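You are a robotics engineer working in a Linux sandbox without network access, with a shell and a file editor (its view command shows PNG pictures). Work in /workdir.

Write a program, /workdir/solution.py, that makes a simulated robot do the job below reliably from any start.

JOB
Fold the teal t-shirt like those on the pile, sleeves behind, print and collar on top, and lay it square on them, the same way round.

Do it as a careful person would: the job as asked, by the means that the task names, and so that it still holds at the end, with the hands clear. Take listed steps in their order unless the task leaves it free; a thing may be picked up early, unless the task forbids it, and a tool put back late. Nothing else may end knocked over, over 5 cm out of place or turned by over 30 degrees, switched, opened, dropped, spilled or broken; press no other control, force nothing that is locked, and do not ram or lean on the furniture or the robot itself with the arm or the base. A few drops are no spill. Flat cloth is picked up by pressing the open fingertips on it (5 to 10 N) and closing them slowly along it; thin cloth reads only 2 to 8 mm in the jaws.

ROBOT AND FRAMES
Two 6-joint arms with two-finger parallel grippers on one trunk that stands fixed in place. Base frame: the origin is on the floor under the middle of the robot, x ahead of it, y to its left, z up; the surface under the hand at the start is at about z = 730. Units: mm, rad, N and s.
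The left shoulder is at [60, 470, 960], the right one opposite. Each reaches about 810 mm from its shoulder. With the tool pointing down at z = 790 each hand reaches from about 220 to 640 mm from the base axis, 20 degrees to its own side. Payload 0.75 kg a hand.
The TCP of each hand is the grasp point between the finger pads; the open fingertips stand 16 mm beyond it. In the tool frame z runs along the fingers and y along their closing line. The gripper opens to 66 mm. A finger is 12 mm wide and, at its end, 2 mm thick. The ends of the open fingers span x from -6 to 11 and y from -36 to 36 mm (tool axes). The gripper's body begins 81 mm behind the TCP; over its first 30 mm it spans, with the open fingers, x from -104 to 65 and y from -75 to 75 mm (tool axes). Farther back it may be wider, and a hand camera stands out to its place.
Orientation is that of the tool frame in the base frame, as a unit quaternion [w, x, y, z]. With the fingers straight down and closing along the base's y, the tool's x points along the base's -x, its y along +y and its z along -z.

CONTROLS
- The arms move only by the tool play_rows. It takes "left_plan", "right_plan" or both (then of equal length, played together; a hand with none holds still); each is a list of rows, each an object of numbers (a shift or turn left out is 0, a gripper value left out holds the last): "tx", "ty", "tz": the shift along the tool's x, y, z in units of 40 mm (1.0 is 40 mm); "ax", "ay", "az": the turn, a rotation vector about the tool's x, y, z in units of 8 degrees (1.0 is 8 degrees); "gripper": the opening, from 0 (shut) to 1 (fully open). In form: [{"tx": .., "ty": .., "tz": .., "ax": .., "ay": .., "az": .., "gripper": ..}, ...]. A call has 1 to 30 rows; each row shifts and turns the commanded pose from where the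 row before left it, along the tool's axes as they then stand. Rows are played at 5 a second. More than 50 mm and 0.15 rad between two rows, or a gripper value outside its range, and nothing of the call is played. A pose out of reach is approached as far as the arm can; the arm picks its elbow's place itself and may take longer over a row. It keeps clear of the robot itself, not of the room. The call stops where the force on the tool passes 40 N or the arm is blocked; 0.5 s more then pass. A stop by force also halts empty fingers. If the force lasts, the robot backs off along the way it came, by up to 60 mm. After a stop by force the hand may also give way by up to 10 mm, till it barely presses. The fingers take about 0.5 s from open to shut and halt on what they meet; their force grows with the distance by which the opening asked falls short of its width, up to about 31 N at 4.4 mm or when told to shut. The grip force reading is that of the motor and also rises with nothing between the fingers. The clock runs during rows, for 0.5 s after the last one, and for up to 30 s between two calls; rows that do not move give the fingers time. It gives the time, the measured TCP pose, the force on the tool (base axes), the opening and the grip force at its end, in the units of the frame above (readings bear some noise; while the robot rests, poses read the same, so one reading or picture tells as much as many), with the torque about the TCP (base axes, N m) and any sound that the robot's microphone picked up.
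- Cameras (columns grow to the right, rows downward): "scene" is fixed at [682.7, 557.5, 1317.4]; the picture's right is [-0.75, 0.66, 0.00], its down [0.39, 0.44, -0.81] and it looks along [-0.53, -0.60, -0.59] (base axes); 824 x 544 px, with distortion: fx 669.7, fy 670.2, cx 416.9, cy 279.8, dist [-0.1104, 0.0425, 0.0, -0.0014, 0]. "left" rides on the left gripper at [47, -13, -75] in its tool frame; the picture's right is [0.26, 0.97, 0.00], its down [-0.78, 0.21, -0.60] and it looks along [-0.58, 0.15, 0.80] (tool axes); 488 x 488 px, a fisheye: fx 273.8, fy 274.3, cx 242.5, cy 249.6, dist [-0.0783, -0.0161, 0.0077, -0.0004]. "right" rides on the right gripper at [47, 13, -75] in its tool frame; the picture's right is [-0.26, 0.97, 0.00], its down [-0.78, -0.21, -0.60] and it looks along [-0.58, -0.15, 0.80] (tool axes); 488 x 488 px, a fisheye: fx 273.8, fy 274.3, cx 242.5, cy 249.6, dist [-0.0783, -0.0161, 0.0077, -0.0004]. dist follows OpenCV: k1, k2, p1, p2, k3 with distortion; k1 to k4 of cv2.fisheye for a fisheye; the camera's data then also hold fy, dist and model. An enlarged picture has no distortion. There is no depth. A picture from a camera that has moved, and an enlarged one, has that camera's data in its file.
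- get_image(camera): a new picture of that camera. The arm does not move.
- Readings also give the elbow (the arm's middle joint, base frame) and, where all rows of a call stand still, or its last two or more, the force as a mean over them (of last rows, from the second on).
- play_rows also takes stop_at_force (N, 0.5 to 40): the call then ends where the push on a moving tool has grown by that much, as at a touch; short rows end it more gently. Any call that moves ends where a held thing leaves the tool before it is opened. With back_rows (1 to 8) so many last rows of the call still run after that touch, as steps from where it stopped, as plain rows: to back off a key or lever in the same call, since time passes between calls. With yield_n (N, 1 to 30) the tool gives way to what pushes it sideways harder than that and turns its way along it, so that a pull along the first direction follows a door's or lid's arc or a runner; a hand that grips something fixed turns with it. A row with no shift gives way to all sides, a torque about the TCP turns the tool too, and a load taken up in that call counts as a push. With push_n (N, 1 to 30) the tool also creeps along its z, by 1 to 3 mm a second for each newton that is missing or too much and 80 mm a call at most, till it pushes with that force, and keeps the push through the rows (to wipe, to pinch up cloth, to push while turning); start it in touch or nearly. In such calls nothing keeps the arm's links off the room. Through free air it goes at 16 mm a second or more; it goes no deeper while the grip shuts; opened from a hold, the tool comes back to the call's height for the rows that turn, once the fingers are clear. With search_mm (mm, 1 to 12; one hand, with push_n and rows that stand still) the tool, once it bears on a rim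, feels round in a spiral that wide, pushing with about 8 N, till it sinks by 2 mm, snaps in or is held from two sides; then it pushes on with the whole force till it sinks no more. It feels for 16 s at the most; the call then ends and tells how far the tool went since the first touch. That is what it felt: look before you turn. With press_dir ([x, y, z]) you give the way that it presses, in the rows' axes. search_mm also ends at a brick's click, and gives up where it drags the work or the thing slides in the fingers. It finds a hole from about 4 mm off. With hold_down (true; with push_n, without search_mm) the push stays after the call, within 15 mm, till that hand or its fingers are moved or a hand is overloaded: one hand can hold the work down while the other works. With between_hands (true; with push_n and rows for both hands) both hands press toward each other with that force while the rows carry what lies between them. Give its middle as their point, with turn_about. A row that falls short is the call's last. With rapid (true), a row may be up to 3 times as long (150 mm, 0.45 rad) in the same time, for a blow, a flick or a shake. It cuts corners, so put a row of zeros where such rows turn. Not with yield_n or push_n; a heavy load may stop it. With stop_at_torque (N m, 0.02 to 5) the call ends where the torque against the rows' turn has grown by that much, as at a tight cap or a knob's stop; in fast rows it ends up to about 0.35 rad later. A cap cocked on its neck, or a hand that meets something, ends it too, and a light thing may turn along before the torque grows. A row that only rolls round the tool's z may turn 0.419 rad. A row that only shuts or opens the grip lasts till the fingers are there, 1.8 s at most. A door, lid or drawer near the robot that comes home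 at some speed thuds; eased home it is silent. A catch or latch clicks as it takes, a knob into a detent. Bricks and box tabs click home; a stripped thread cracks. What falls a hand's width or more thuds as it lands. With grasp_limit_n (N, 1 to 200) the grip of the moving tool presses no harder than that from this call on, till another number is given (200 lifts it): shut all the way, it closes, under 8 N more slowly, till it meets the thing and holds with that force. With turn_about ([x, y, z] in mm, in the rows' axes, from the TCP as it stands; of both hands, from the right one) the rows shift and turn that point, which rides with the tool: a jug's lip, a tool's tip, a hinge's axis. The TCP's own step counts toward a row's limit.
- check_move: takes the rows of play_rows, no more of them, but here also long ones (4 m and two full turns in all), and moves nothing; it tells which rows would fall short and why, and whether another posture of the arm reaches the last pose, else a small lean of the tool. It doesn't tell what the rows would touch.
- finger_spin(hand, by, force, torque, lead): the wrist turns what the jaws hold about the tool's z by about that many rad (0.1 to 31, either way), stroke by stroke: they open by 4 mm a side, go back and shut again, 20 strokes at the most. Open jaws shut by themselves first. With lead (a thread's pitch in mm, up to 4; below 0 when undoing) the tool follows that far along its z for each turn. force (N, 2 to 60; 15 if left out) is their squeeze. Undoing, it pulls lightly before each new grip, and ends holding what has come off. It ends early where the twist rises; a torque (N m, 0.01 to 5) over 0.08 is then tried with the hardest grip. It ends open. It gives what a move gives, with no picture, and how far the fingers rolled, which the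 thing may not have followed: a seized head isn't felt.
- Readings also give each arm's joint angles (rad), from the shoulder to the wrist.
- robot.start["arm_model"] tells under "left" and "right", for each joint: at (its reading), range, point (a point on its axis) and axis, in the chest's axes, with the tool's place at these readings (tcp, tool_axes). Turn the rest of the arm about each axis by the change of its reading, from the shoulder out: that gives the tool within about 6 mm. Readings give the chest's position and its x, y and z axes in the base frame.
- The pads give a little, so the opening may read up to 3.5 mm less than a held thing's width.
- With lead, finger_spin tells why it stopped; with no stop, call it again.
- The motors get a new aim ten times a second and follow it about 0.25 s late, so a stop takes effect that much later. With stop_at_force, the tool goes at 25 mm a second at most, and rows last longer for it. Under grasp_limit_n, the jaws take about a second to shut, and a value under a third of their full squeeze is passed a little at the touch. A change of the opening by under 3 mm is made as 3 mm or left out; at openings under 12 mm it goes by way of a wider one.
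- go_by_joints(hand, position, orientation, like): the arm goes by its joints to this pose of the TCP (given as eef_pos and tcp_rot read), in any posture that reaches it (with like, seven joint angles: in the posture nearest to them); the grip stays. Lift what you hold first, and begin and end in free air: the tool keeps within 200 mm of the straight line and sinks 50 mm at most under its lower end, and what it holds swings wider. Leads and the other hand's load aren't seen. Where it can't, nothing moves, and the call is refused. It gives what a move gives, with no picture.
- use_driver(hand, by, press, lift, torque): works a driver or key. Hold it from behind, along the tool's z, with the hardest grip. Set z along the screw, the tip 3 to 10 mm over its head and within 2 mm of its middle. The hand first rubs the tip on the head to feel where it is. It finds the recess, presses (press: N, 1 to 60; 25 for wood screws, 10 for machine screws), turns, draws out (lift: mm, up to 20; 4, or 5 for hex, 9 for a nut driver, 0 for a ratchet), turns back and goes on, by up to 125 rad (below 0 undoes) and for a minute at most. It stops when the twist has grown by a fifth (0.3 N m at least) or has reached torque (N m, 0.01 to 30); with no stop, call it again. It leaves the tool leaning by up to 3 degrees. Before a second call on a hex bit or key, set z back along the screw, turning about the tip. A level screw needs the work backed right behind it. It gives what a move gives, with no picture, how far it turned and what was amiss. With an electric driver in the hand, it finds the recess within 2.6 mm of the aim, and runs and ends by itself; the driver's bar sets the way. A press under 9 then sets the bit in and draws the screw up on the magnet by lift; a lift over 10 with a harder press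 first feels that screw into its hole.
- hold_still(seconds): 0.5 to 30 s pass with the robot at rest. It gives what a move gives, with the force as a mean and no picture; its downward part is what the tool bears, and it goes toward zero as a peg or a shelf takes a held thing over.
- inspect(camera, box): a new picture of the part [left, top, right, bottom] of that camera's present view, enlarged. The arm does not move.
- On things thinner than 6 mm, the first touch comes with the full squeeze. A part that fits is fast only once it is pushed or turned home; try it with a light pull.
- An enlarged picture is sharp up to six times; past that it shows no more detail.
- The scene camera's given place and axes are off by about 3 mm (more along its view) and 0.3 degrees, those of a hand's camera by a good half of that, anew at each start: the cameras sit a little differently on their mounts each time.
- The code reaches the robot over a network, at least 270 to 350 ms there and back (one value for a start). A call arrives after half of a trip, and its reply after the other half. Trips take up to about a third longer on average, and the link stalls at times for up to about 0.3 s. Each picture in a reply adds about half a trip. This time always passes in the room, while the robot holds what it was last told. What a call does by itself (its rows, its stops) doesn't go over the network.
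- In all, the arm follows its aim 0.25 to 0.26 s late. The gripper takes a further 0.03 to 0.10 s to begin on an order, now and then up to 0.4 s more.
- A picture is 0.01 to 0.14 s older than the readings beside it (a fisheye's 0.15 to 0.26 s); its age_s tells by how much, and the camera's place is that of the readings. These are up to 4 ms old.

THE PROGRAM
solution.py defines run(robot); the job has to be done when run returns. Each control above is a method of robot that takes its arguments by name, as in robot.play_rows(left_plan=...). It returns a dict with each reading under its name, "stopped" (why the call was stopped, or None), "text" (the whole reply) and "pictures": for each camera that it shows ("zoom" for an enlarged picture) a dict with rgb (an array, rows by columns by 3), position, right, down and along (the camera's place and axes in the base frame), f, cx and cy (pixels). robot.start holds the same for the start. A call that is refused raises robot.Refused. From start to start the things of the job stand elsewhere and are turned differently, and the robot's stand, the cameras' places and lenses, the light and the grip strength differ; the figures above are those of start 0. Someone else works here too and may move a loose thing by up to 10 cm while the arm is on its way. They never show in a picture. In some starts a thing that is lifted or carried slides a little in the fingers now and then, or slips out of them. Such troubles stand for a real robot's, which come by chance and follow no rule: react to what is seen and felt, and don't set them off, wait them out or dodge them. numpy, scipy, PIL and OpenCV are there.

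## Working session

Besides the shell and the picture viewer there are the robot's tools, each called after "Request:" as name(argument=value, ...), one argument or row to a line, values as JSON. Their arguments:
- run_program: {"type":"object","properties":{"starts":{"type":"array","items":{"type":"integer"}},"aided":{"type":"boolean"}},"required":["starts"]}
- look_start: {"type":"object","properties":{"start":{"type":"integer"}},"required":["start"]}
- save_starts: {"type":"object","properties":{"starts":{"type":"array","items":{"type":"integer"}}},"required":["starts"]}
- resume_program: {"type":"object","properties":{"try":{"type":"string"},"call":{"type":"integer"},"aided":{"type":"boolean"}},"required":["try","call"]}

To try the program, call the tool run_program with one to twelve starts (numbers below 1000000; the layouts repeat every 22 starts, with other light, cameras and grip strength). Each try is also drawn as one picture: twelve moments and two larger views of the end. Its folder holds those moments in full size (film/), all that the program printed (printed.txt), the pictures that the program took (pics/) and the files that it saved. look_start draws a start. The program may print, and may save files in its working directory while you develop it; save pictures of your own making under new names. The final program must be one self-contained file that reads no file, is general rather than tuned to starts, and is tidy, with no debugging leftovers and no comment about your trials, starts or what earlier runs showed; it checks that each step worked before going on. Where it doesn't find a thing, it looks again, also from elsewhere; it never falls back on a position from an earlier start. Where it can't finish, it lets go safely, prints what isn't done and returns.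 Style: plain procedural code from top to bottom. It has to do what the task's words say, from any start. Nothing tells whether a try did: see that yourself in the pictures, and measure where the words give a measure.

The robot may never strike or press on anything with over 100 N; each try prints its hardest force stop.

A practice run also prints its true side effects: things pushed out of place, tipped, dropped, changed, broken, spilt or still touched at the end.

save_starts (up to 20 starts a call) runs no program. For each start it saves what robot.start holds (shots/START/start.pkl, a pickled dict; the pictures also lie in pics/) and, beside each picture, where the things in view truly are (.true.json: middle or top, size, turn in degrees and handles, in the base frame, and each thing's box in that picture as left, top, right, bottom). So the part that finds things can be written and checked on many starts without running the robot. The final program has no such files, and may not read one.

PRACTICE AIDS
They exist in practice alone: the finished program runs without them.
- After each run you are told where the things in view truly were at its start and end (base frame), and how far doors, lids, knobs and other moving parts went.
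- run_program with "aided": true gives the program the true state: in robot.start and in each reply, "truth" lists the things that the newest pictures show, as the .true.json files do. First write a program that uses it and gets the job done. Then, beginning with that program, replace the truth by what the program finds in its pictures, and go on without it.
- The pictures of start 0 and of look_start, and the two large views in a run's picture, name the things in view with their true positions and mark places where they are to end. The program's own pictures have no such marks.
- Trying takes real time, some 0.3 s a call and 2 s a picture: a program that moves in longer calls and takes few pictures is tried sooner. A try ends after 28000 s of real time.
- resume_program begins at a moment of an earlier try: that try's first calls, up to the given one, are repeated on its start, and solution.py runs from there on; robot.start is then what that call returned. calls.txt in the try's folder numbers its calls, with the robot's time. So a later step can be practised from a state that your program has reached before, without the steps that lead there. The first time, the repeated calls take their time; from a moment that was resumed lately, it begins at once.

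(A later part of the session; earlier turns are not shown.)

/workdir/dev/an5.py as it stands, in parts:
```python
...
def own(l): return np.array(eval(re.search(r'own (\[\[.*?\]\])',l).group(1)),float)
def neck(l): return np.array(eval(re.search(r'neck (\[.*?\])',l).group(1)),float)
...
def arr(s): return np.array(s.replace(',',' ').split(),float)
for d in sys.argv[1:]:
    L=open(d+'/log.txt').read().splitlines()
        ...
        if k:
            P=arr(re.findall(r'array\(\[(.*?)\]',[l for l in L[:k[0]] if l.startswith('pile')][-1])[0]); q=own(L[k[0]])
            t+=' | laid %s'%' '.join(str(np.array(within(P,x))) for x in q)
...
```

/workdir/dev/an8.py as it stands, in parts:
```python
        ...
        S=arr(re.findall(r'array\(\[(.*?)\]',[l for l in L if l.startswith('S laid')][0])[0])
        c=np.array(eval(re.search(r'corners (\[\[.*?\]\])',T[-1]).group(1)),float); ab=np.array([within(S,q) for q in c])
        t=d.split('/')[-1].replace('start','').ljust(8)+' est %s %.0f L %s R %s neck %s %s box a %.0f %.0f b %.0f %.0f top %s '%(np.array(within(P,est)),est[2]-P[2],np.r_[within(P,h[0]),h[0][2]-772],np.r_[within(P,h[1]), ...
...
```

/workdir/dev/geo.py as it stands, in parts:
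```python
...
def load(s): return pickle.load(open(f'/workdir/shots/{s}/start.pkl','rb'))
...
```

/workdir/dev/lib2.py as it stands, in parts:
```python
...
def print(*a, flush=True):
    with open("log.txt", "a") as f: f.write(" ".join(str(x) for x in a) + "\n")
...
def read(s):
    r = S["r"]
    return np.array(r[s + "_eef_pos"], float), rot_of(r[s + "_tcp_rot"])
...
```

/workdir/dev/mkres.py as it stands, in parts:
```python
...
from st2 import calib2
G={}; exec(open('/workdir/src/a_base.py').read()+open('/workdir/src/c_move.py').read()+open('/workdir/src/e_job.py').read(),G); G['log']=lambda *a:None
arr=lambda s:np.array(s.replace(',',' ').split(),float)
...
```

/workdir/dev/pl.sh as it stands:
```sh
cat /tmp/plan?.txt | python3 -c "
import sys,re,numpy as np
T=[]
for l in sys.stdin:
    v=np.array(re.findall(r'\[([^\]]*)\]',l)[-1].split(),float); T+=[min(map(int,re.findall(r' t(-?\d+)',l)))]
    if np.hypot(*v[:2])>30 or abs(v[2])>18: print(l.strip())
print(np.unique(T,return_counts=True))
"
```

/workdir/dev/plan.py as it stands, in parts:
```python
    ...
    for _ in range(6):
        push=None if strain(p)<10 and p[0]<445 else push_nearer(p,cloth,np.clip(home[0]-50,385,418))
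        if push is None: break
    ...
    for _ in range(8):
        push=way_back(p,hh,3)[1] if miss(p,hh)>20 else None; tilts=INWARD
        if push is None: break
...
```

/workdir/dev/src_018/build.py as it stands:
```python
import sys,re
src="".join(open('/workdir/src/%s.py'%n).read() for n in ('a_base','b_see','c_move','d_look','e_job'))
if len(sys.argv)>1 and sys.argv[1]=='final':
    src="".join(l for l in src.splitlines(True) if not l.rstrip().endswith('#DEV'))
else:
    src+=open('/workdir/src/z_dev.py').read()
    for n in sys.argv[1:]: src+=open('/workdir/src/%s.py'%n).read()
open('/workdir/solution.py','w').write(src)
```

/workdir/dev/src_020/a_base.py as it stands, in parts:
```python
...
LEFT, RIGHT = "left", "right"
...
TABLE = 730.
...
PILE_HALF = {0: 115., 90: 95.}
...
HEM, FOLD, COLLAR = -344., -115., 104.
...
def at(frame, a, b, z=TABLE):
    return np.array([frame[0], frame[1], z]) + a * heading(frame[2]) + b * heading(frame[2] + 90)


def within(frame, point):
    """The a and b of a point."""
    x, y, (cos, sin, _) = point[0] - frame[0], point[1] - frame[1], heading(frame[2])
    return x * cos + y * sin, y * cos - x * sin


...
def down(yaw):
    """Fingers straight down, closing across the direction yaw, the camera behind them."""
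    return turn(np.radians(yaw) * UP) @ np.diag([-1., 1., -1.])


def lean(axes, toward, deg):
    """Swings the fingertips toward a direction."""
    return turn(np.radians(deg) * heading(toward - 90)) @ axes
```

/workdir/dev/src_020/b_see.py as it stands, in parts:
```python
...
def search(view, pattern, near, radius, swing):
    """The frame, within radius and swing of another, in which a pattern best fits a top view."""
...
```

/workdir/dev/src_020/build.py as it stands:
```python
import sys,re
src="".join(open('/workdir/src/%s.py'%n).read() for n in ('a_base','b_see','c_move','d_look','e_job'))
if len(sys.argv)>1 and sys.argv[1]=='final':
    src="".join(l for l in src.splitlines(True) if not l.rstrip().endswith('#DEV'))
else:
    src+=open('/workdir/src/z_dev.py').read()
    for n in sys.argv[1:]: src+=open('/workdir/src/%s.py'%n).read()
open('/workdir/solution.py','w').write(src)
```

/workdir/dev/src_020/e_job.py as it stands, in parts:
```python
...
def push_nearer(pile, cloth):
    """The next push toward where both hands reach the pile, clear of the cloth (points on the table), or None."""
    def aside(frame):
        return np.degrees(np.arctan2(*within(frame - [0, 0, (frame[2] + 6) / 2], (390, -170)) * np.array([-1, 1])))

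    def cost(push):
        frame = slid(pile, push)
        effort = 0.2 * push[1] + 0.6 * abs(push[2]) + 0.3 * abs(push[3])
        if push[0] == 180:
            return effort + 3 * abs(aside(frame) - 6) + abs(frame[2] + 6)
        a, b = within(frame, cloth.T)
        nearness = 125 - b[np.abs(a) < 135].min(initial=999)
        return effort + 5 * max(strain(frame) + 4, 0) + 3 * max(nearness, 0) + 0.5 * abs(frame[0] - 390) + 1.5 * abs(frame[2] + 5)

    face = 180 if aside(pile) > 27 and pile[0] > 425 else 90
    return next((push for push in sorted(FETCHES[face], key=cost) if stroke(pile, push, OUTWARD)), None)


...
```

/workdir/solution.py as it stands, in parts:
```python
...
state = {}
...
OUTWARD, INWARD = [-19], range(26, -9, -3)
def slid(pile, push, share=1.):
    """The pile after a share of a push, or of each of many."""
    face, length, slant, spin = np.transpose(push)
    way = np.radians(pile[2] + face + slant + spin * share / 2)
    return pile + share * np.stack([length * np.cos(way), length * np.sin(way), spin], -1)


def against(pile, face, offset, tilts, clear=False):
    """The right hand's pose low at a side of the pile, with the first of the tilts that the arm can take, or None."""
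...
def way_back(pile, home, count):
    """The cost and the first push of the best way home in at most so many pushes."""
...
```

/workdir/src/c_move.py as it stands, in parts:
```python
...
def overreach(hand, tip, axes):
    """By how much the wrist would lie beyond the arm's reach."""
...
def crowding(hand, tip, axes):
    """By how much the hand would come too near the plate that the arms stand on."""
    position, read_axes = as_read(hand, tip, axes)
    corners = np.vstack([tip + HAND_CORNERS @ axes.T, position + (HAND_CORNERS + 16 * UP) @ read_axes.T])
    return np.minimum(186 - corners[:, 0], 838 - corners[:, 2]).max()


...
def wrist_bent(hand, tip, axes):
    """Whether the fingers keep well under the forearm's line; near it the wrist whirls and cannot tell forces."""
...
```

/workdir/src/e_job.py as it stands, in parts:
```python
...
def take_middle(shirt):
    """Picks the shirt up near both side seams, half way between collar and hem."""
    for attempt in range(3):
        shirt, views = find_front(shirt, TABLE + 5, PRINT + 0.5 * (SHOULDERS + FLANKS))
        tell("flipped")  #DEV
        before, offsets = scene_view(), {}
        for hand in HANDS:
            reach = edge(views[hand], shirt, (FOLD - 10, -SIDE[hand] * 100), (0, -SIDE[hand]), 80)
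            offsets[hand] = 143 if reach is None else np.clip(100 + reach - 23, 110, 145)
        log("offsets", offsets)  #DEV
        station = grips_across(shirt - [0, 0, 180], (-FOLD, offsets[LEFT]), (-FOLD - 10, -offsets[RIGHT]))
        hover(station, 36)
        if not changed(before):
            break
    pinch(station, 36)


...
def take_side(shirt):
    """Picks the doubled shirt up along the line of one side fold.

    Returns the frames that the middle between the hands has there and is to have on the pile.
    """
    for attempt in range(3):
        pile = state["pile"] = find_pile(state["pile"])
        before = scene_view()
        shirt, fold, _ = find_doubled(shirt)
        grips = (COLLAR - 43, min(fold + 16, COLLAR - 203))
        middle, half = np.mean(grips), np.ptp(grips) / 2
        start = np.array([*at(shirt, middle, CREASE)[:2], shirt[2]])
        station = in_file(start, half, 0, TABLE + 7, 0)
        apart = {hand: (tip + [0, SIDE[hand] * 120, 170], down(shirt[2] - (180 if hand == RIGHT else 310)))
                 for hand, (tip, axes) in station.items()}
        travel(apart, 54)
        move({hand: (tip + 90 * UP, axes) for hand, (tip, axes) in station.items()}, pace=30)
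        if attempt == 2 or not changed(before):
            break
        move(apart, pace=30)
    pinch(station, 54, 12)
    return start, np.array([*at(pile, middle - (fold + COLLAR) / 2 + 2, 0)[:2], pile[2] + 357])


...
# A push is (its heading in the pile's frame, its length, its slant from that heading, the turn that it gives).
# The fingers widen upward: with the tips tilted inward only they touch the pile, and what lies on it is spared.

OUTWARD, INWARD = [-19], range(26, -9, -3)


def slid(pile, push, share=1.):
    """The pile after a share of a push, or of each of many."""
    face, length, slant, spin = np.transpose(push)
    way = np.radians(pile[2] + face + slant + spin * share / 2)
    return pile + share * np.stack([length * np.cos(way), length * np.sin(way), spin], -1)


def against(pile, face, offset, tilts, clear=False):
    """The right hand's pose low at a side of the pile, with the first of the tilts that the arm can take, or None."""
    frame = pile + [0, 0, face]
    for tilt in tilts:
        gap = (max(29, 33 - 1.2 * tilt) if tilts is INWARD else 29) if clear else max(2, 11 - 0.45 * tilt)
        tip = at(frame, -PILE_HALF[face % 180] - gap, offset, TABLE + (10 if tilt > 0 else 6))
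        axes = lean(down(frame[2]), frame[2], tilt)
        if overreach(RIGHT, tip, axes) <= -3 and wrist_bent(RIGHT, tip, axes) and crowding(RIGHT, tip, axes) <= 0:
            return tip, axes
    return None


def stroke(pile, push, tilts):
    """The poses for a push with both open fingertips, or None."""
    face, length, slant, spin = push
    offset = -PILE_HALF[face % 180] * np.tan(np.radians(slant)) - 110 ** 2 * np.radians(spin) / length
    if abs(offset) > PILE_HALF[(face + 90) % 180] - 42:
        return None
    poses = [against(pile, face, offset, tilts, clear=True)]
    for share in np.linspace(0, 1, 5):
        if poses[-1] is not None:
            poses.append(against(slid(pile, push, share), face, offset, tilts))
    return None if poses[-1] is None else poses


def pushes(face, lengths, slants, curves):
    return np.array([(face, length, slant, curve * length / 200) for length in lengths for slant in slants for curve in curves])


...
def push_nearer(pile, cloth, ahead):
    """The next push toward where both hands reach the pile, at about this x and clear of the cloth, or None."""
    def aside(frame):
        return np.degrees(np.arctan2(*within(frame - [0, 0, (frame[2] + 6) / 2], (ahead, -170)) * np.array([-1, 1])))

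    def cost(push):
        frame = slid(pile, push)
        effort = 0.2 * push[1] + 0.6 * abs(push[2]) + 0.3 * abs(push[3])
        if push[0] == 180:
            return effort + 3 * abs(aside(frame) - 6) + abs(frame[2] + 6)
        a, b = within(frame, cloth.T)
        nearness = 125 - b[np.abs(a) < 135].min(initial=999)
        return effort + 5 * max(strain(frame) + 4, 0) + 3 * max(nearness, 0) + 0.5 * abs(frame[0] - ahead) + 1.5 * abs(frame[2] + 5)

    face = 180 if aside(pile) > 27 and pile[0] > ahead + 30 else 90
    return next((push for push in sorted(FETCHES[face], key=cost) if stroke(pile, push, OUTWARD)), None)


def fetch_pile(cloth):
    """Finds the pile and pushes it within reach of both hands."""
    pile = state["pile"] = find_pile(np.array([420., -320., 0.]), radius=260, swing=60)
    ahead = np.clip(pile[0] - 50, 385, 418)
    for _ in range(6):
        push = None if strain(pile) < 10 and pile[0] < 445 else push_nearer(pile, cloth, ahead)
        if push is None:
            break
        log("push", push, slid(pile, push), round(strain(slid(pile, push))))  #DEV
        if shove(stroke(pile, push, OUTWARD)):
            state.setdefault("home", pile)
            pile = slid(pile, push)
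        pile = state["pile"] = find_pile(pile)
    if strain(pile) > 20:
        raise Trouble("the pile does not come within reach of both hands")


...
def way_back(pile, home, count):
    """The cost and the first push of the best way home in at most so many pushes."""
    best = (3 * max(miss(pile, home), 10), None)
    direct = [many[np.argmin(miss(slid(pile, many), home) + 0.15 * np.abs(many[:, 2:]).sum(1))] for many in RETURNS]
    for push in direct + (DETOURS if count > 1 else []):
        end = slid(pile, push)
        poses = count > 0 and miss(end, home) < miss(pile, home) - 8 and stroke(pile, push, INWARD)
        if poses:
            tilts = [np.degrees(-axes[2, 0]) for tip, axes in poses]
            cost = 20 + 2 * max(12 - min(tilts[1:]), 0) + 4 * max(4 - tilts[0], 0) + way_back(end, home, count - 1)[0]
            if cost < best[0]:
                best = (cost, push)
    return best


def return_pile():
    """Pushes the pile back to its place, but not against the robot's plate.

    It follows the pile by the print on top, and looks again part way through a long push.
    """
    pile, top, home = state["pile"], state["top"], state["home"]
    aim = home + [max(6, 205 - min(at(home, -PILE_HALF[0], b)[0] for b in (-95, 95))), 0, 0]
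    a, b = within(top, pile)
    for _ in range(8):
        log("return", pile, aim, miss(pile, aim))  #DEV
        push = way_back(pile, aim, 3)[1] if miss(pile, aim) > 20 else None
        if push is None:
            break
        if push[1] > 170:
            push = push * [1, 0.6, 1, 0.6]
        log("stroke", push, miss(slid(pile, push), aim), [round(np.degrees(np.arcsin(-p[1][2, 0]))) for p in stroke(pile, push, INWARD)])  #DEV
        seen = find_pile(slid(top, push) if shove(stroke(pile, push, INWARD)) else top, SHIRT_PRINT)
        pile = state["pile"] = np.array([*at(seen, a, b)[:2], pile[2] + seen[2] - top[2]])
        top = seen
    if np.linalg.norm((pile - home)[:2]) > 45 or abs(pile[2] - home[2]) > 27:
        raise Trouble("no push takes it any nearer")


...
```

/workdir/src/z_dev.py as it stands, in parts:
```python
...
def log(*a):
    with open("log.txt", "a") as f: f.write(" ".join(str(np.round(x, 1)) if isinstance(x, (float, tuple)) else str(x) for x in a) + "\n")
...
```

View /workdir/pics/m.png

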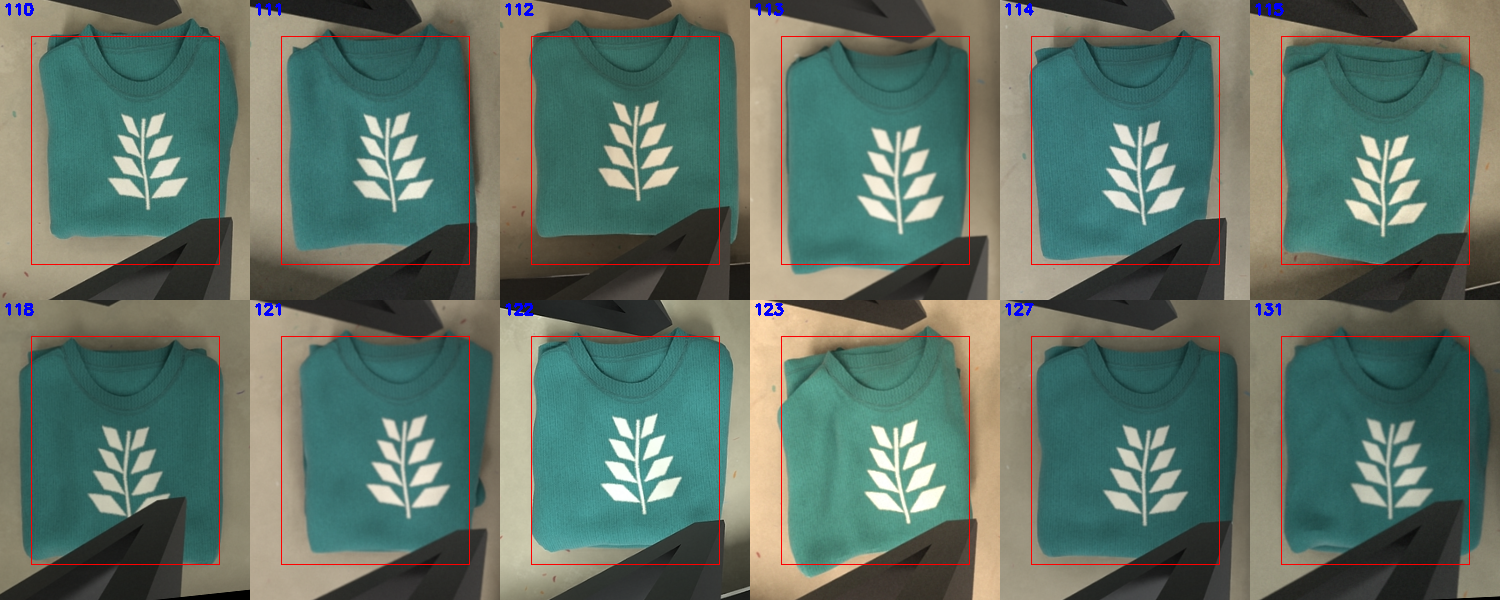

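```bash
cd /workdir/runs;  for d in 032_start118 032_start121 032_start115; do echo == $d; grep -E "^(push|stroke|down|pushed|return|endpile|STOP|SHORT|pile)" $d/log.txt | sed -E 's/\| l [^|]*\|/|/; s/array//g; s/ +/ /g; s/ t=[0-9/]+//; s/w6[0-9.]+ g[0-9]+//' | cut -c1-130 ; done; grep -E "^T (laid|home)" 032_start115/log.txt | cut -c1-250
```

```text
== 032_start118
pile [ 503.5 -336.6 -27.2] [([ 506., -344., -29.]), ([ 510., -351., -31.])]
push [180. 90. 0. 21.6] [ 417.2 -311.2 -5.6] 141
down | r [ 656 -354 743] e[2 3 7] F[2 0 7] 
pushed | r [ 562 -276 737] e[ 6 -2 1] F[17 4 1] 
pushed | r [ 555 -273 737] e[ 5 -1 1] F[18 5 1] 
pile [ 411.6 -306.7 -9.1] [([ 415., -313., -11.]), ([ 425., -327., -13.])]
push [ 90. 140. 6. 0.] [ 419.2 -166.9 -9.1] -5
down | r [ 404 -428 740] e[2 3 4] F[-1 -1 4] 
pushed | r [ 412 -284 742] e[ 1 -3 6] F[-11 -12 7] 
pushed | r [ 412 -282 741] e[ 2 -3 5] F[-10 -12 8] 
pile [ 421.1 -157.8 -9.4] [([ 422., -165., -10.]), ([ 431., -196., -12.])]
pile [ 421.2 -157.7 -9.4] [([ 422., -165., -10.]), ([ 431., -196., -12.])]
pile [ 426.8 -167.6 -9.2] [([ 422., -163., -11.]), ([ 431., -196., -12.])]
return [ 421.2 -157.7 -9.4] [ 509.5 -336.6 -27.2] 202.1
stroke [-90. 120. 0. 0.] 127.8 [2, 8, 17, 23, 26, 26]
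down | r [444 -33 752] e[ 2 1 12] F[5 6 4] 
pushed | r [ 415 -174 743] e[-3 6 3] F[14 18 0] 
pushed | r [ 417 -180 743] e[-3 7 3] F[12 18 -1] 
pile [ 396.5 -285.2 -11.2] [([ 394., -276., -14.]), ([ 411., -285., -13.])]
return [ 391.3 -275.1 -11.4] [ 509.5 -336.6 -27.2] 136.3
stroke [-90. 50. 6. 0.] 126.8 [26, 26, 26, 26, 26, 26]
down | r [ 409 -152 749] e[ 2 -1 9] F[1 2 4] 
pushed | r [ 394 -228 735] e[-2 0 -5] F[12 15 -5] 
pushed | r [ 394 -229 736] e[-4 -1 -4] F[ 2 4 -4] 
pile [ 385.3 -337.7 -13.8] [([ 384., -327., -17.]), ([ 401., -335., -16.])]
return [ 380.5 -327.4 -14. ] [ 509.5 -336.6 -27.2] 131.5
endpile [([ 384., -327., -17.]), ([ 401., -335., -16.])]
== 032_start121
pile [ 495.9 -349. 1.4] [([ 501., -345., 2.]), ([ 512., -352., -1.])]
push [ 90. 200. 24. -8.] [ 423. -162.8 -6.6] -2
down | r [ 534 -469 742] e[1 3 6] F[-14 -3 11] 
pushed | r [ 446 -282 741] e[ 3 -2 5] F[-11 -11 5] 
pushed | r [ 446 -281 741] e[ 5 -2 5] F[6 0 6] 
pile [ 433.3 -158.1 -4.6] [([ 439., -155., -5.]), ([ 451., -179., -5.])]
pile [ 433.4 -158.1 -4.6] [([ 439., -155., -5.]), ([ 451., -179., -5.])]
pile [ 447.5 -164.1 -0.9] [([ 439., -155., -5.]), ([ 451., -179., -5.])]
return [ 433.4 -158.1 -4.6] [ 501.9 -349. 1.4] 203.1
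stroke [-90. 120. 0. 36.] 100.4 [8, 14, 26, 26, 26, 26]
down | r [380 -27 747] e[0 2 7] F[-3 -3 3] 
pushed | r [ 351 -222 733] e[-5 3 -7] F[ 7 12 -6] 
pushed | r [ 355 -227 734] e[-6 0 -6] F[ 4 8 -5] 
pile [ 482.3 -266.8 41.9] [([ 465., -255., 39.]), ([ 476., -257., 33.])]
return [ 467.8 -272. 38.3] [ 501.9 -349. 1.4] 107.2
stroke [-90. 90. 0. -21.6] 28.6 [26, 26, 26, 26, 26, 26]
down | r [ 430 -139 746] e[0 4 6] F[2 3 5] 
pushed | r [ 524 -233 746] e[-6 11 6] F[-17 -11 6] 
pushed | r [ 529 -241 746] e[-7 14 6] F[2 9 9] 
pile [ 520.3 -368.3 16. ] [([ 504., -341., 14.]), ([ 520., -328., 12.])]
return [ 504.9 -366.7 12.4] [ 501.9 -349. 1.4] 26.7
endpile [([ 504., -341., 14.]), ([ 520., -328., 12.])]
== 032_start115
pile [ 329.4 -307.6 -14.4] [([ 332., -309., -14.]), ([ 339., -321., -17.])]
push [ 90. 140. -6. 5.6] [ 371.8 -174.2 -8.8] -11
down | r [ 305 -423 747] e[ 7 4 11] F[-1 -2 26] 
pushed | r [ 354 -288 741] e[ 1 -1 5] F[-10 -11 5] 
pushed | r [ 354 -288 741] e[ 2 -2 5] F[-10 -13 9] 
pile [ 357.3 -162.3 -2.6] [([ 360., -158., -2.]), ([ 370., -184., -5.])]
pile [ 357.1 -163.2 -2.5] [([ 360., -158., -2.]), ([ 370., -184., -5.])]
pile [ 355.6 -170.2 -1. ] [([ 360., -157., -2.]), ([ 370., -184., -5.])]
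return [ 357.1 -163.2 -2.5] [ 340. -307.6 -14.4] 147.0
stroke [-90. 140. 0. -11.2] 6.5 [11, 20, 26, 26, 26, 26]
down | r [383 -36 747] e[3 3 7] F[0 0 5] 
pushed | r [ 377 -207 736] e[ 0 5 -4] F[12 15 -2] 
pushed | r [ 376 -211 736] e[ 0 5 -4] F[13 16 -3] 
pile [ 335. -296.7 -13. ] [([ 341., -287., -14.]), ([ 354., -299., -14.])]
return [ 337.8 -290.2 -14.5] [ 340. -307.6 -14.4] 17.6
endpile [([ 341., -287., -14.]), ([ 354., -299., -14.])]
T laid top 826.0 corners [[274, -58], [258, -223], [437, -265], [472, -66]] own [[472, -66, 796], [438, -145, 773], [395, -145, 772], [382, -183, 781]] neck [455.0, -151.0, 788.0] open 0.3
T laid top 804.0 corners [[263, -61], [245, -217], [440, -268], [473, -58]] own [[469, -68, 748], [437, -145, 773], [395, -146, 772], [381, -185, 783]] neck [453.0, -162.0, 780.0] open 0.3
T home top 804.0 corners [[266, -175], [222, -334], [396, -414], [472, -215]] own [[467, -224, 750], [419, -293, 773], [377, -285, 772], [356, -320, 783]] neck [432.0, -313.0, 779.0] open 0.3
```

```bash
cd /workdir/dev; cat > pl2.py <<'E'
import os,pickle,time
os.chdir('/tmp')
exec(open('/workdir/solution.py').read())
t,keep,args=pickle.load(open('/workdir/runs/032_start118/cp_return.pkl','rb')); state.update(keep)
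print(state['error']['right'][0],np.degrees(Rotation.from_matrix(state['error']['right'][1]).as_rotvec()))
p=np.array([421.2,-157.7,-9.4]); h=np.array([509.5,-336.6,-27.2])
for n in (3,2,1):
    c,push=way_back(p,h,n); print(p,c,push)
    if push is None: break
    p=slid(p,push)
print(p-h)
for y in (-160,-220,-280,-340,-390):
  print(y,[[(lambda q:None if q is None else round(np.degrees(np.arcsin(-q[1][2,0]))))(against(np.array([x,y,0.]),0,0,INWARD,c)) for c in (True,False)] for x in (380,400,420,440,460,480)])
E
python3 pl2.py
```

```text
[-0.1  2.1  3.6] [ 2.1  2.4 -2.2]
[ 421.2 -157.7   -9.4] 86.5106378119855 [-90. 120.   0.   0.]
[ 401.6 -276.1   -9.4] 50.45707589824137 [  0.  120.   -6.  -19.2]
[ 510.4 -326.8  -28.6] 30.45707589824137 None
[ 0.9  9.8 -1.4]
-160 [[None, -1], [None, 14], [11, 26], [26, 26], [26, 26], [26, 26]]
-220 [[None, -1], [None, 14], [11, 23], [23, 23], [23, 23], [23, 26]]
-280 [[None, -1], [None, 11], [11, 11], [11, 14], [14, 14], [14, 14]]
-340 [[None, -1], [None, 2], [2, 5], [5, 5], [5, 8], [5, 8]]
-390 [[None, -4], [None, -1], [-1, 2], [2, 2], [2, 5], [5, 5]]
```

```bash
cd /workdir/runs;  for d in 021_* 032_*; do awk -v d=$d '/^push \[ *90/{f=1} /^down/{if(f){sub(/.*\| r/,""); print d,$0}; f=0}' $d/log.txt; done | sed -E 's/ +/ /g; s/w6.*//' | paste - - ; python3 - <<'E'
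import json,glob
for st in (0,3,7,18,21,11,17):
    for f in glob.glob('/workdir/shots/%d/pics/*scene.true.json'%st):
        T=json.load(open(f)); T=T if isinstance(T,list) else T.get('things',T)
        print(st,[(t['name'],t.get('centre'),t.get('size')) for t in T if 'counter' in t['name'] or 'sink' in t['name']][:2])
E
```

```text
021_start102 [ 424 -453 738] e[-1 4 2] F[-5 -2 7] 	021_start104 [ 360 -481 737] e[2 2 1] F[-1 -1 6] 
021_start106 [ 430 -502 739] e[1 2 3] F[ 1 -1 5] 	021_start109 [ 362 -451 742] e[5 5 6] F[-3 -1 12] 
021_start88 [ 472 -436 742] e[3 3 6] F[5 1 6] 	021_start91 [ 358 -473 742] e[0 4 6] F[-4 -2 23] 
021_start96 [ 394 -437 741] e[2 3 5] F[1 1 5] 	021_start99 [ 368 -459 739] e[1 4 3] F[-1 0 5] 
032_start110 [ 472 -431 740] e[0 3 4] F[-6 -2 6] 	032_start111 [ 396 -470 741] e[2 4 5] F[4 0 5] 
032_start112 [ 285 -432 740] e[3 4 4] F[3 1 6] 	032_start113 [ 507 -489 739] e[1 3 3] F[-6 -1 7] 
032_start114 [ 395 -407 740] e[1 5 4] F[-4 -2 7] 	032_start115 [ 305 -423 747] e[ 7 4 11] F[-1 -2 26] 
032_start118 [ 404 -428 740] e[2 3 4] F[-1 -1 4] 	032_start121 [ 534 -469 742] e[1 3 6] F[-14 -3 11] 
032_start122 [ 384 -441 741] e[2 5 5] F[0 0 9] 	032_start123 [ 463 -421 741] e[2 3 6] F[0 1 6] 
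032_start127 [ 403 -445 742] e[2 3 6] F[-3 -2 10] 	032_start131 [ 390 -457 741] e[3 4 5] F[0 0 9] 
0 []
3 []
7 []
18 []
21 []
11 []
17 []
```

```bash
cd /workdir/dev; cat > an9.py <<'E'
exec(open('an5.py').read().split('for d in sys.argv')[0])
import cv2
for d in sys.argv[1:]:
    L=open(d+'/log.txt').read().splitlines(); t=d.split('/')[-1].replace('start','').ljust(8)
    try:
        for tag,T in (('S laid','T laid'),('endpile','T end')):
            S=[arr(x) for x in re.findall(r'array\(\[(.*?)\]',[l for l in L if l.startswith(tag)][0])]; T=[l for l in L if l.startswith(T)][-1]
            c=np.array(eval(re.search(r'corners (\[\[.*?\]\])',T).group(1)),float); ab=np.array([within(S[0],q) for q in c]); m=ab.mean(0)
            t+=' | a %4.0f %3.0f b %4.0f %3.0f neck %3.0f %3.0f low %3.0f %3.0f'%(ab[:,0].min(),ab[:,0].max(),ab[:,1].min(),ab[:,1].max(),*within(S[0],neck(T)),*within(S[0],S[-1]))
        t+=' z%s %s '%(T.split()[3][:3],own(T)[:,2].min())+' '.join('%s:%s'%(re.search(r'\[ *(-?\d+)',l).group(1),re.findall(r'\[(-?\d+), (-?\d+)',l)[-1][1]) for l in L if l.startswith('stroke'))
        print(t)
    except Exception as e: print(d,repr(e))
E
python3 an9.py ../runs/021_* ../runs/032_*
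```

```text
021_102  | a -101  99 b  -92  99 neck 109  -5 low  12 -23 | a -105  95 b  -95  95 neck 110  -7 low  13  -1 z806 773.0 -90:20 -90:26
021_104  | a -108 103 b  -92 107 neck 107   1 low   9 -23 | a -118 105 b  -99 106 neck 107  -2 low   5  -2 z801 772.0 -90:23 -90:26
021_106  | a -103 112 b  -79  99 neck 110  -3 low   9 -27 | a -103 111 b  -85  94 neck 110  -8 low  10   3 z805 773.0 -90:14 -90:26
021_109  | a -104 124 b -111 102 neck 113   1 low  28 -26 | a -101 128 b -119  95 neck 117  -6 low   2  -1 z810 773.0 -90:17 -90:26 0:8
021_88   | a -120 107 b  -68  97 neck  94   2 low  16 -20 | a -113 109 b  -81  92 neck  96  -4 low   0   5 z810 773.0 -90:23 0:5
021_91   | a -117  94 b  -97 106 neck 100   4 low  32 -24 | a -112  95 b -103  96 neck 103  -4 low   3  -6 z817 773.0 -90:14 -90:26 0:11
021_96   | a -105 114 b  -99 102 neck 118   9 low  14 -26 | a -105 113 b -102 100 neck 117   7 low  15   4 z804 773.0 -90:17 -90:26 -90:26
021_99   | a -109 100 b  -92  99 neck 103 -12 low  25 -27 | a -108  99 b  -99  93 neck 104 -19 low   2  -2 z819 772.0 -90:17 -90:26 0:2
032_110  | a  -98 116 b  -82  94 neck 110  -3 low  15 -23 | a  -96 118 b  -89  87 neck 112 -10 low   2   6 z803 772.0 -90:26 0:5
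032_111  | a -109 110 b  -90  95 neck 109   4 low  12 -23 | a -109 111 b  -95  92 neck 110   2 low  14   2 z804 772.0 -90:23 -90:26
032_112  | a -110 107 b -108 101 neck 109   1 low   6 -22 | a -107 104 b -108 100 neck 110   1 low  10  -4 z804 773.0 -90:23
032_113  | a -118 105 b  -84  91 neck  99  -4 low  15 -25 | a -118 103 b  -98  77 neck  98 -17 low  11  -1 z807 772.0 -90:11 -90:26 0:11
032_114  | a -112 105 b  -82  99 neck 101  -3 low  22 -26 | a -107 107 b  -87  95 neck 105  -7 low   5   3 z808 772.0 -90:14 0:8
032_115  | a -113 109 b -108 103 neck  93  -2 low  11 -27 | a -104 110 b -110 102 neck  95  -3 low  16  -8 z804 750.0 -90:20
032_118  | a  -99 111 b  -97  95 neck 107  -4 low  15 -31 | a  -97 113 b -102  95 neck 106  -6 low  19  -3 z801 772.0 -90:8 -90:26
032_121  | a -109 107 b  -95  98 neck 107   4 low  14 -23 | a -107 111 b -113  78 neck 111 -15 low  19   9 z807 773.0 -90:14 -90:26
032_122  | a  -97 108 b  -98  99 neck 112   3 low  12 -24 | a  -95 109 b -100  95 neck 114   0 low  13  -4 z806 773.0 -90:20
032_123  | a -119 113 b  -83 105 neck 102   3 low  14 -20 | a -118 112 b  -89  99 neck 102  -3 low  14   2 z808 773.0 -90:26 -90:26
032_127  | a -112 104 b -100 100 neck 105  -1 low  28 -25 | a -109 108 b -111  91 neck 108 -12 low   4   7 z802 771.0 -90:17 0:5 -90:26
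032_131  | a -101 106 b  -90  96 neck 108 -10 low  29 -25 | a  -96 112 b  -99  89 neck 114 -17 low   2   2 z807 773.0 -90:14 -90:20 0:23
```

```bash
cd /workdir/dev; cat > an10.py <<'E'
exec(open('an5.py').read().split('for d in sys.argv')[0])
for d in sys.argv[1:]:
    L=open(d+'/log.txt').read().splitlines(); t=d.split('/')[-1].replace('start','').ljust(8)
    try:
        H=[arr(x) for x in re.findall(r'array\(\[(.*?)\]',[l for l in L if l.startswith('pile')][0])]
        S=[arr(x) for x in re.findall(r'array\(\[(.*?)\]',[l for l in L if l.startswith('endpile')][0])]
        e=arr(re.search(r'\[(.*?)\]',[l for l in L if l.startswith('return')][-1]).group(1))
        print(t,'est err %4.0f %4.0f %4.0f'%(*within(S[0],e),e[2]-S[0][2]),'| off',*['%4.0f %4.0f %4.0f |'%tuple(s-h) for s,h in zip(S,H)])
    except Exception as e: print(d,repr(e))
E
python3 an10.py ../runs/021_* ../runs/032_*
```

```text
021_102  est err    1   -5    1 | off    4    9   -2 |    4   14   -2 |
021_104  est err   -8   -2    1 | off   18   15    2 |   11   21    0 |
021_106  est err   -4  -12    2 | off    4   -7    6 |    0   -2   10 |
021_109  est err   -5   -5    1 | off    9   18    2 |    2   32    5 |
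021_88   est err    4  -11   -1 | off    7    2   -1 |   -4   14    4 |
021_91   est err    3   -4    1 | off   -5   18    3 |  -11   27    5 |
021_96   est err   -5  -10    1 | off  -90  -38   38 |  -80  -25   39 |
021_99   est err    2  -14    2 | off    7   -3    2 |   -2    2    8 |
032_110  est err    4   -8   -1 | off    8    5    5 |   -2   18   11 |
032_111  est err    3   -7    1 | off    3    6   -1 |    2   10    1 |
032_112  est err    8   -7    2 | off   16   -2   -8 |   12   -2   -6 |
032_113  est err   -9   -6    0 | off   -5   -3    1 |   -3   10    2 |
032_114  est err   -0   -3    0 | off    4    8    1 |   -2   18    6 |
032_115  est err   -2   -4   -0 | off    9   22    0 |   15   22    3 |
032_118  est err   -3   -1    3 | off -122   17   12 | -109   16   15 |
032_121  est err   -5  -25   -2 | off    3    4   12 |    8   24   13 |
032_122  est err   -1   -1    0 | off  -21   14    8 |  -15   12   10 |
032_123  est err   -3   -9   -0 | off   -8    2    0 |   -8    7    0 |
032_127  est err    3  -13    0 | off   10    2    4 |    2   17   11 |
032_131  est err    1   -5    1 | off    1    6   -5 |   -6   23   -4 |
```

```bash
cd /workdir/src; python3 - <<'E'
import re
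s=open('e_job.py').read()
s=re.sub(r'TO_AND_FRO = .*\n.*\n','''TO_AND_FRO = [((36, 335), (38, 335)), ((3, 266), (-5, 280)), ((-65, 238), (-68, 236)), ((-99, 186), (-110, 188)),
              ((-92, 168), (-101, 170)), ((31, 62), (30, 62)), ((78, 22), (78, 22))]
''',s)
s=s.replace("(-FOLD - 10, -offsets[RIGHT])","(-FOLD - 5, -offsets[RIGHT])")
s=s.replace("grips = (COLLAR - 43, min(fold + 16, COLLAR - 203))","grips = np.clip(fold + 16, -125, -93) + np.array([max(160, COLLAR - 59 - fold), 0])")
i=s.index('OUTWARD, INWARD ='); j=s.index('def pushes(')
s=s[:i]+'''def slid(pile, push, share=1.):
    """The pile after a share of a push, or of each of many."""
    face, length, slant, spin = np.transpose(push)
    way = np.radians(pile[2] + face + slant + spin * share / 2)
    return pile + share * np.stack([length * np.cos(way), length * np.sin(way), spin], -1)


def against(pile, face, offset, choices):
    """The right hand's pose low at a side of the pile, for the first (tilt, gap) that the arm can take, or None."""
    frame = pile + [0, 0, face]
    for tilt, gap in choices:
        tip = at(frame, -PILE_HALF[face % 180] - gap, offset, TABLE + (10 if tilt > 0 else 6))
        axes = lean(down(frame[2]), frame[2], tilt)
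        if overreach(RIGHT, tip, axes) <= -3 and wrist_bent(RIGHT, tip, axes) and crowding(RIGHT, tip, axes) <= 0:
            return tip, axes
    return None


def stroke(pile, push, loaded):
    """The poses for a push with both open fingertips, the first of them clear of the pile, or None."""
    face, length, slant, spin = push
    offset = -PILE_HALF[face % 180] * np.tan(np.radians(slant)) - 110 ** 2 * np.radians(spin) / length
    if abs(offset) > PILE_HALF[(face + 90) % 180] - 42:
        return None
    clear = [(tilt, max(29, 33 - 1.2 * tilt)) for tilt in range(26, -20, -3)] if loaded else [(-19, 35 if pile[1] > -355 else 29)]
    touching = [(tilt, max(2, 11 - 0.45 * tilt)) for tilt in (range(26, -5, -3) if loaded else [-19])]
    poses = [against(pile, face, offset, clear)]
    for share in np.linspace(0, 1, 5):
        if poses[-1] is not None:
            poses.append(against(slid(pile, push, share), face, offset, touching))
    return None if poses[-1] is None else poses


'''+s[j:]
s=s.replace("on it is spared.\n\ndef slid","on it is spared.\n\ndef slid")
s=s.replace("push, OUTWARD)","push, False)").replace("push, INWARD)","push, True)")
s=s.replace("np.clip(pile[0] - 50, 385, 418)","np.clip(pile[0] - 60, 385, 410)").replace("pile[0] < 445 else","pile[0] < 430 else").replace("pile[0] > ahead + 30 else","pile[0] > 425 else")
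s=s.replace('''            cost = 20 + 2 * max(12 - min(tilts[1:]), 0) + 4 * max(4 - tilts[0], 0) + way_back(end, home, count - 1)[0]
''','''            upright = 2 * max((12 if push[0] == 0 else 19) - min(tilts[1:]), 0) + 2 * max(4 - tilts[0], 0)
            cramped = 2 * max(275 - poses[0][0][0], 0)
            cost = 20 + upright + cramped + way_back(end, home, count - 1)[0]
''')
s=s.replace("for b in (-95, 95))), 0, 0]","for b in (-95, 95))), -9, 0]")
s=s.replace("np.linalg.norm((pile - home)[:2]) > 45","np.linalg.norm((pile - home)[:2] + [0, 7]) > 45")
open('e_job.py','w').write(s)
E
grep -n "OUTWARD\|INWARD" e_job.py; python3 build.py; cd ../dev; sed -i 's/np.clip(home\[0\]-50,385,418)/np.clip(home[0]-60,385,410)/; s/p\[0\]<445/p[0]<430/; s/tilts=INWARD/tilts=True/' plan.py; for s in 1 2 3 4 5 6; do python3 plan.py $s 1.3 0 3 4 8 8 9 10 11 15 17 19 21 > /tmp/plan$s.txt & done; wait; sh pl.sh; cat /tmp/plan2.txt; grep "^8 " /tmp/plan?.txt
```

```text
0 (444, -310, 2)  (90,160,24,-6) -> [ 367 -161   -3] s-11 | (-90,90,0,27) t20 (-90,90,6,-11) t26 [-26 -15  11] cpu 6
3 (484, -367, -7)  (180,70,0,3) (90,200,6,0) (180,180,12,0) (90,10,0,2) (90,10,0,2) (90,10,0,1) -> [281 -90 -14] s56 | (-90,60,0,6) t14 (-90,108,0,0) t26 (-90,90,0,0) t26 [-239   35   -1] cpu 12
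0 (444, -310, 2)  (90,160,24,-6) -> [ 353 -159   -3] s2 | (-90,170,6,27) t26 [-45 -18  18] cpu 5
(array([-4, -1,  2,  5,  8, 11, 14, 17, 20, 23, 26]), array([ 1,  1,  5, 11, 12,  6,  5,  5,  6,  3, 11]))
0 (444, -310, 2)  (90,160,24,-6) -> [ 367 -161   -3] s-11 | (-90,90,0,27) t20 (-90,90,6,-11) t26 [-26 -15  11] cpu 6
3 (484, -367, -7)  (180,70,0,3) (90,190,6,-8) -> [ 376 -173   -2] s4 | (-90,90,0,27) t26 (-90,60,0,6) t26 (-90,90,6,-22) t26 (0,50,6,-12) t8 [ 10 -20  -1] cpu 27
4 (479, -287, 2)  (180,70,0,-8) (90,120,0,-5) -> [ 381 -173   -2] s5 | (-90,140,6,28) t26 (0,60,0,-12) t5 (-90,40,0,-10) t26 [ 13 -10  13] cpu 12
8 (506, -344, -29)  (180,100,0,24) (90,140,18,-6) -> [ 362 -160   -6] s-11 | (-90,120,0,36) t17 (-90,110,6,-26) t26 (0,100,6,-24) t2 [23 -7 14] cpu 20
9 (436, -325, 12)  (90,160,12,-19) -> [ 381 -162  -10] s-24 | (-90,120,0,36) t26 (-90,50,6,-8) t26 [-26  -7   6] cpu 12
10 (468, -322, 19)  (90,180,18,-22) -> [ 365 -158    0] s-4 | (-90,60,0,6) t26 (-90,120,6,29) t26 (0,70,6,-17) t8 [  3 -13  -7] cpu 16
11 (501, -345, 2)  (180,90,0,-7) (90,160,12,-6) -> [ 390 -165  -15] s-28 | (-90,120,0,36) t17 (-90,110,6,4) t26 (0,80,6,-19) t2 [17 -4  4] cpu 25
15 (395, -294, -10)  (90,130,12,5) -> [ 387 -152   -3] s-15 | (-90,60,0,12) t20 (-90,100,6,-12) t26 [  7 -19   7] cpu 4
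17 (504, -320, 1)  (180,90,0,-4) (90,160,6,-6) -> [ 419 -159  -10] s-13 | (-90,60,0,18) t17 (-90,90,0,-9) t26 (0,90,-6,-7) t5 [12  9 -6] cpu 29
19 (434, -321, 16)  (90,170,12,-20) -> [ 392 -144    0] s-13 | (-90,108,6,9) t17 (-90,70,6,14) t26 [-12  -5   9] cpu 7
21 (532, -352, -7)  (180,120,0,0) (90,170,6,0) -> [ 405 -132   -9] s-42 | (-90,90,0,27) t17 (-90,150,0,0) t26 (0,90,6,-22) t2 [22  1 -5] cpu 23
/tmp/plan1.txt:8 (506, -344, -29)  (180,100,0,24) (90,150,12,0) -> [ 393 -153  -13] s-35 | (-90,90,0,27) t17 (-90,90,0,-18) t26 (0,100,6,-24) t11 [ 13 -11  -5] cpu 24
/tmp/plan2.txt:8 (506, -344, -29)  (180,100,0,24) (90,140,18,-6) -> [ 362 -160   -6] s-11 | (-90,120,0,36) t17 (-90,110,6,-26) t26 (0,100,6,-24) t2 [23 -7 14] cpu 20
/tmp/plan3.txt:8 (506, -344, -29)  (180,100,0,24) (90,110,0,-13) -> [ 396 -185  -17] s-12 | (0,60,0,-12) t26 (-90,120,6,14) t17 (0,80,6,-19) t8 [ 15 -13   3] cpu 25
/tmp/plan4.txt:8 (506, -344, -29)  (180,100,0,24) (90,150,12,-6) -> [ 413 -160  -13] s-22 | (-90,90,0,-18) t8 (0,60,0,-12) t23 (0,130,-6,5) t26 (-90,20,6,5) t20 [ 1  3 -7] cpu 17
/tmp/plan5.txt:8 (506, -344, -29)  (180,100,0,24) (90,140,6,-6) -> [ 398 -166   -7] s-7 | (-90,60,0,18) t26 (-90,90,0,-18) t26 (0,130,0,-21) t11 [ 13 -15  -4] cpu 26
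/tmp/plan6.txt:8 (506, -344, -29)  (180,100,0,24) (90,130,6,-5) -> [ 393 -157   -7] s-16 | (-90,90,0,27) t23 (-90,90,0,-18) t26 (0,100,0,-24) t8 [ 4 -6 11] cpu 28
```

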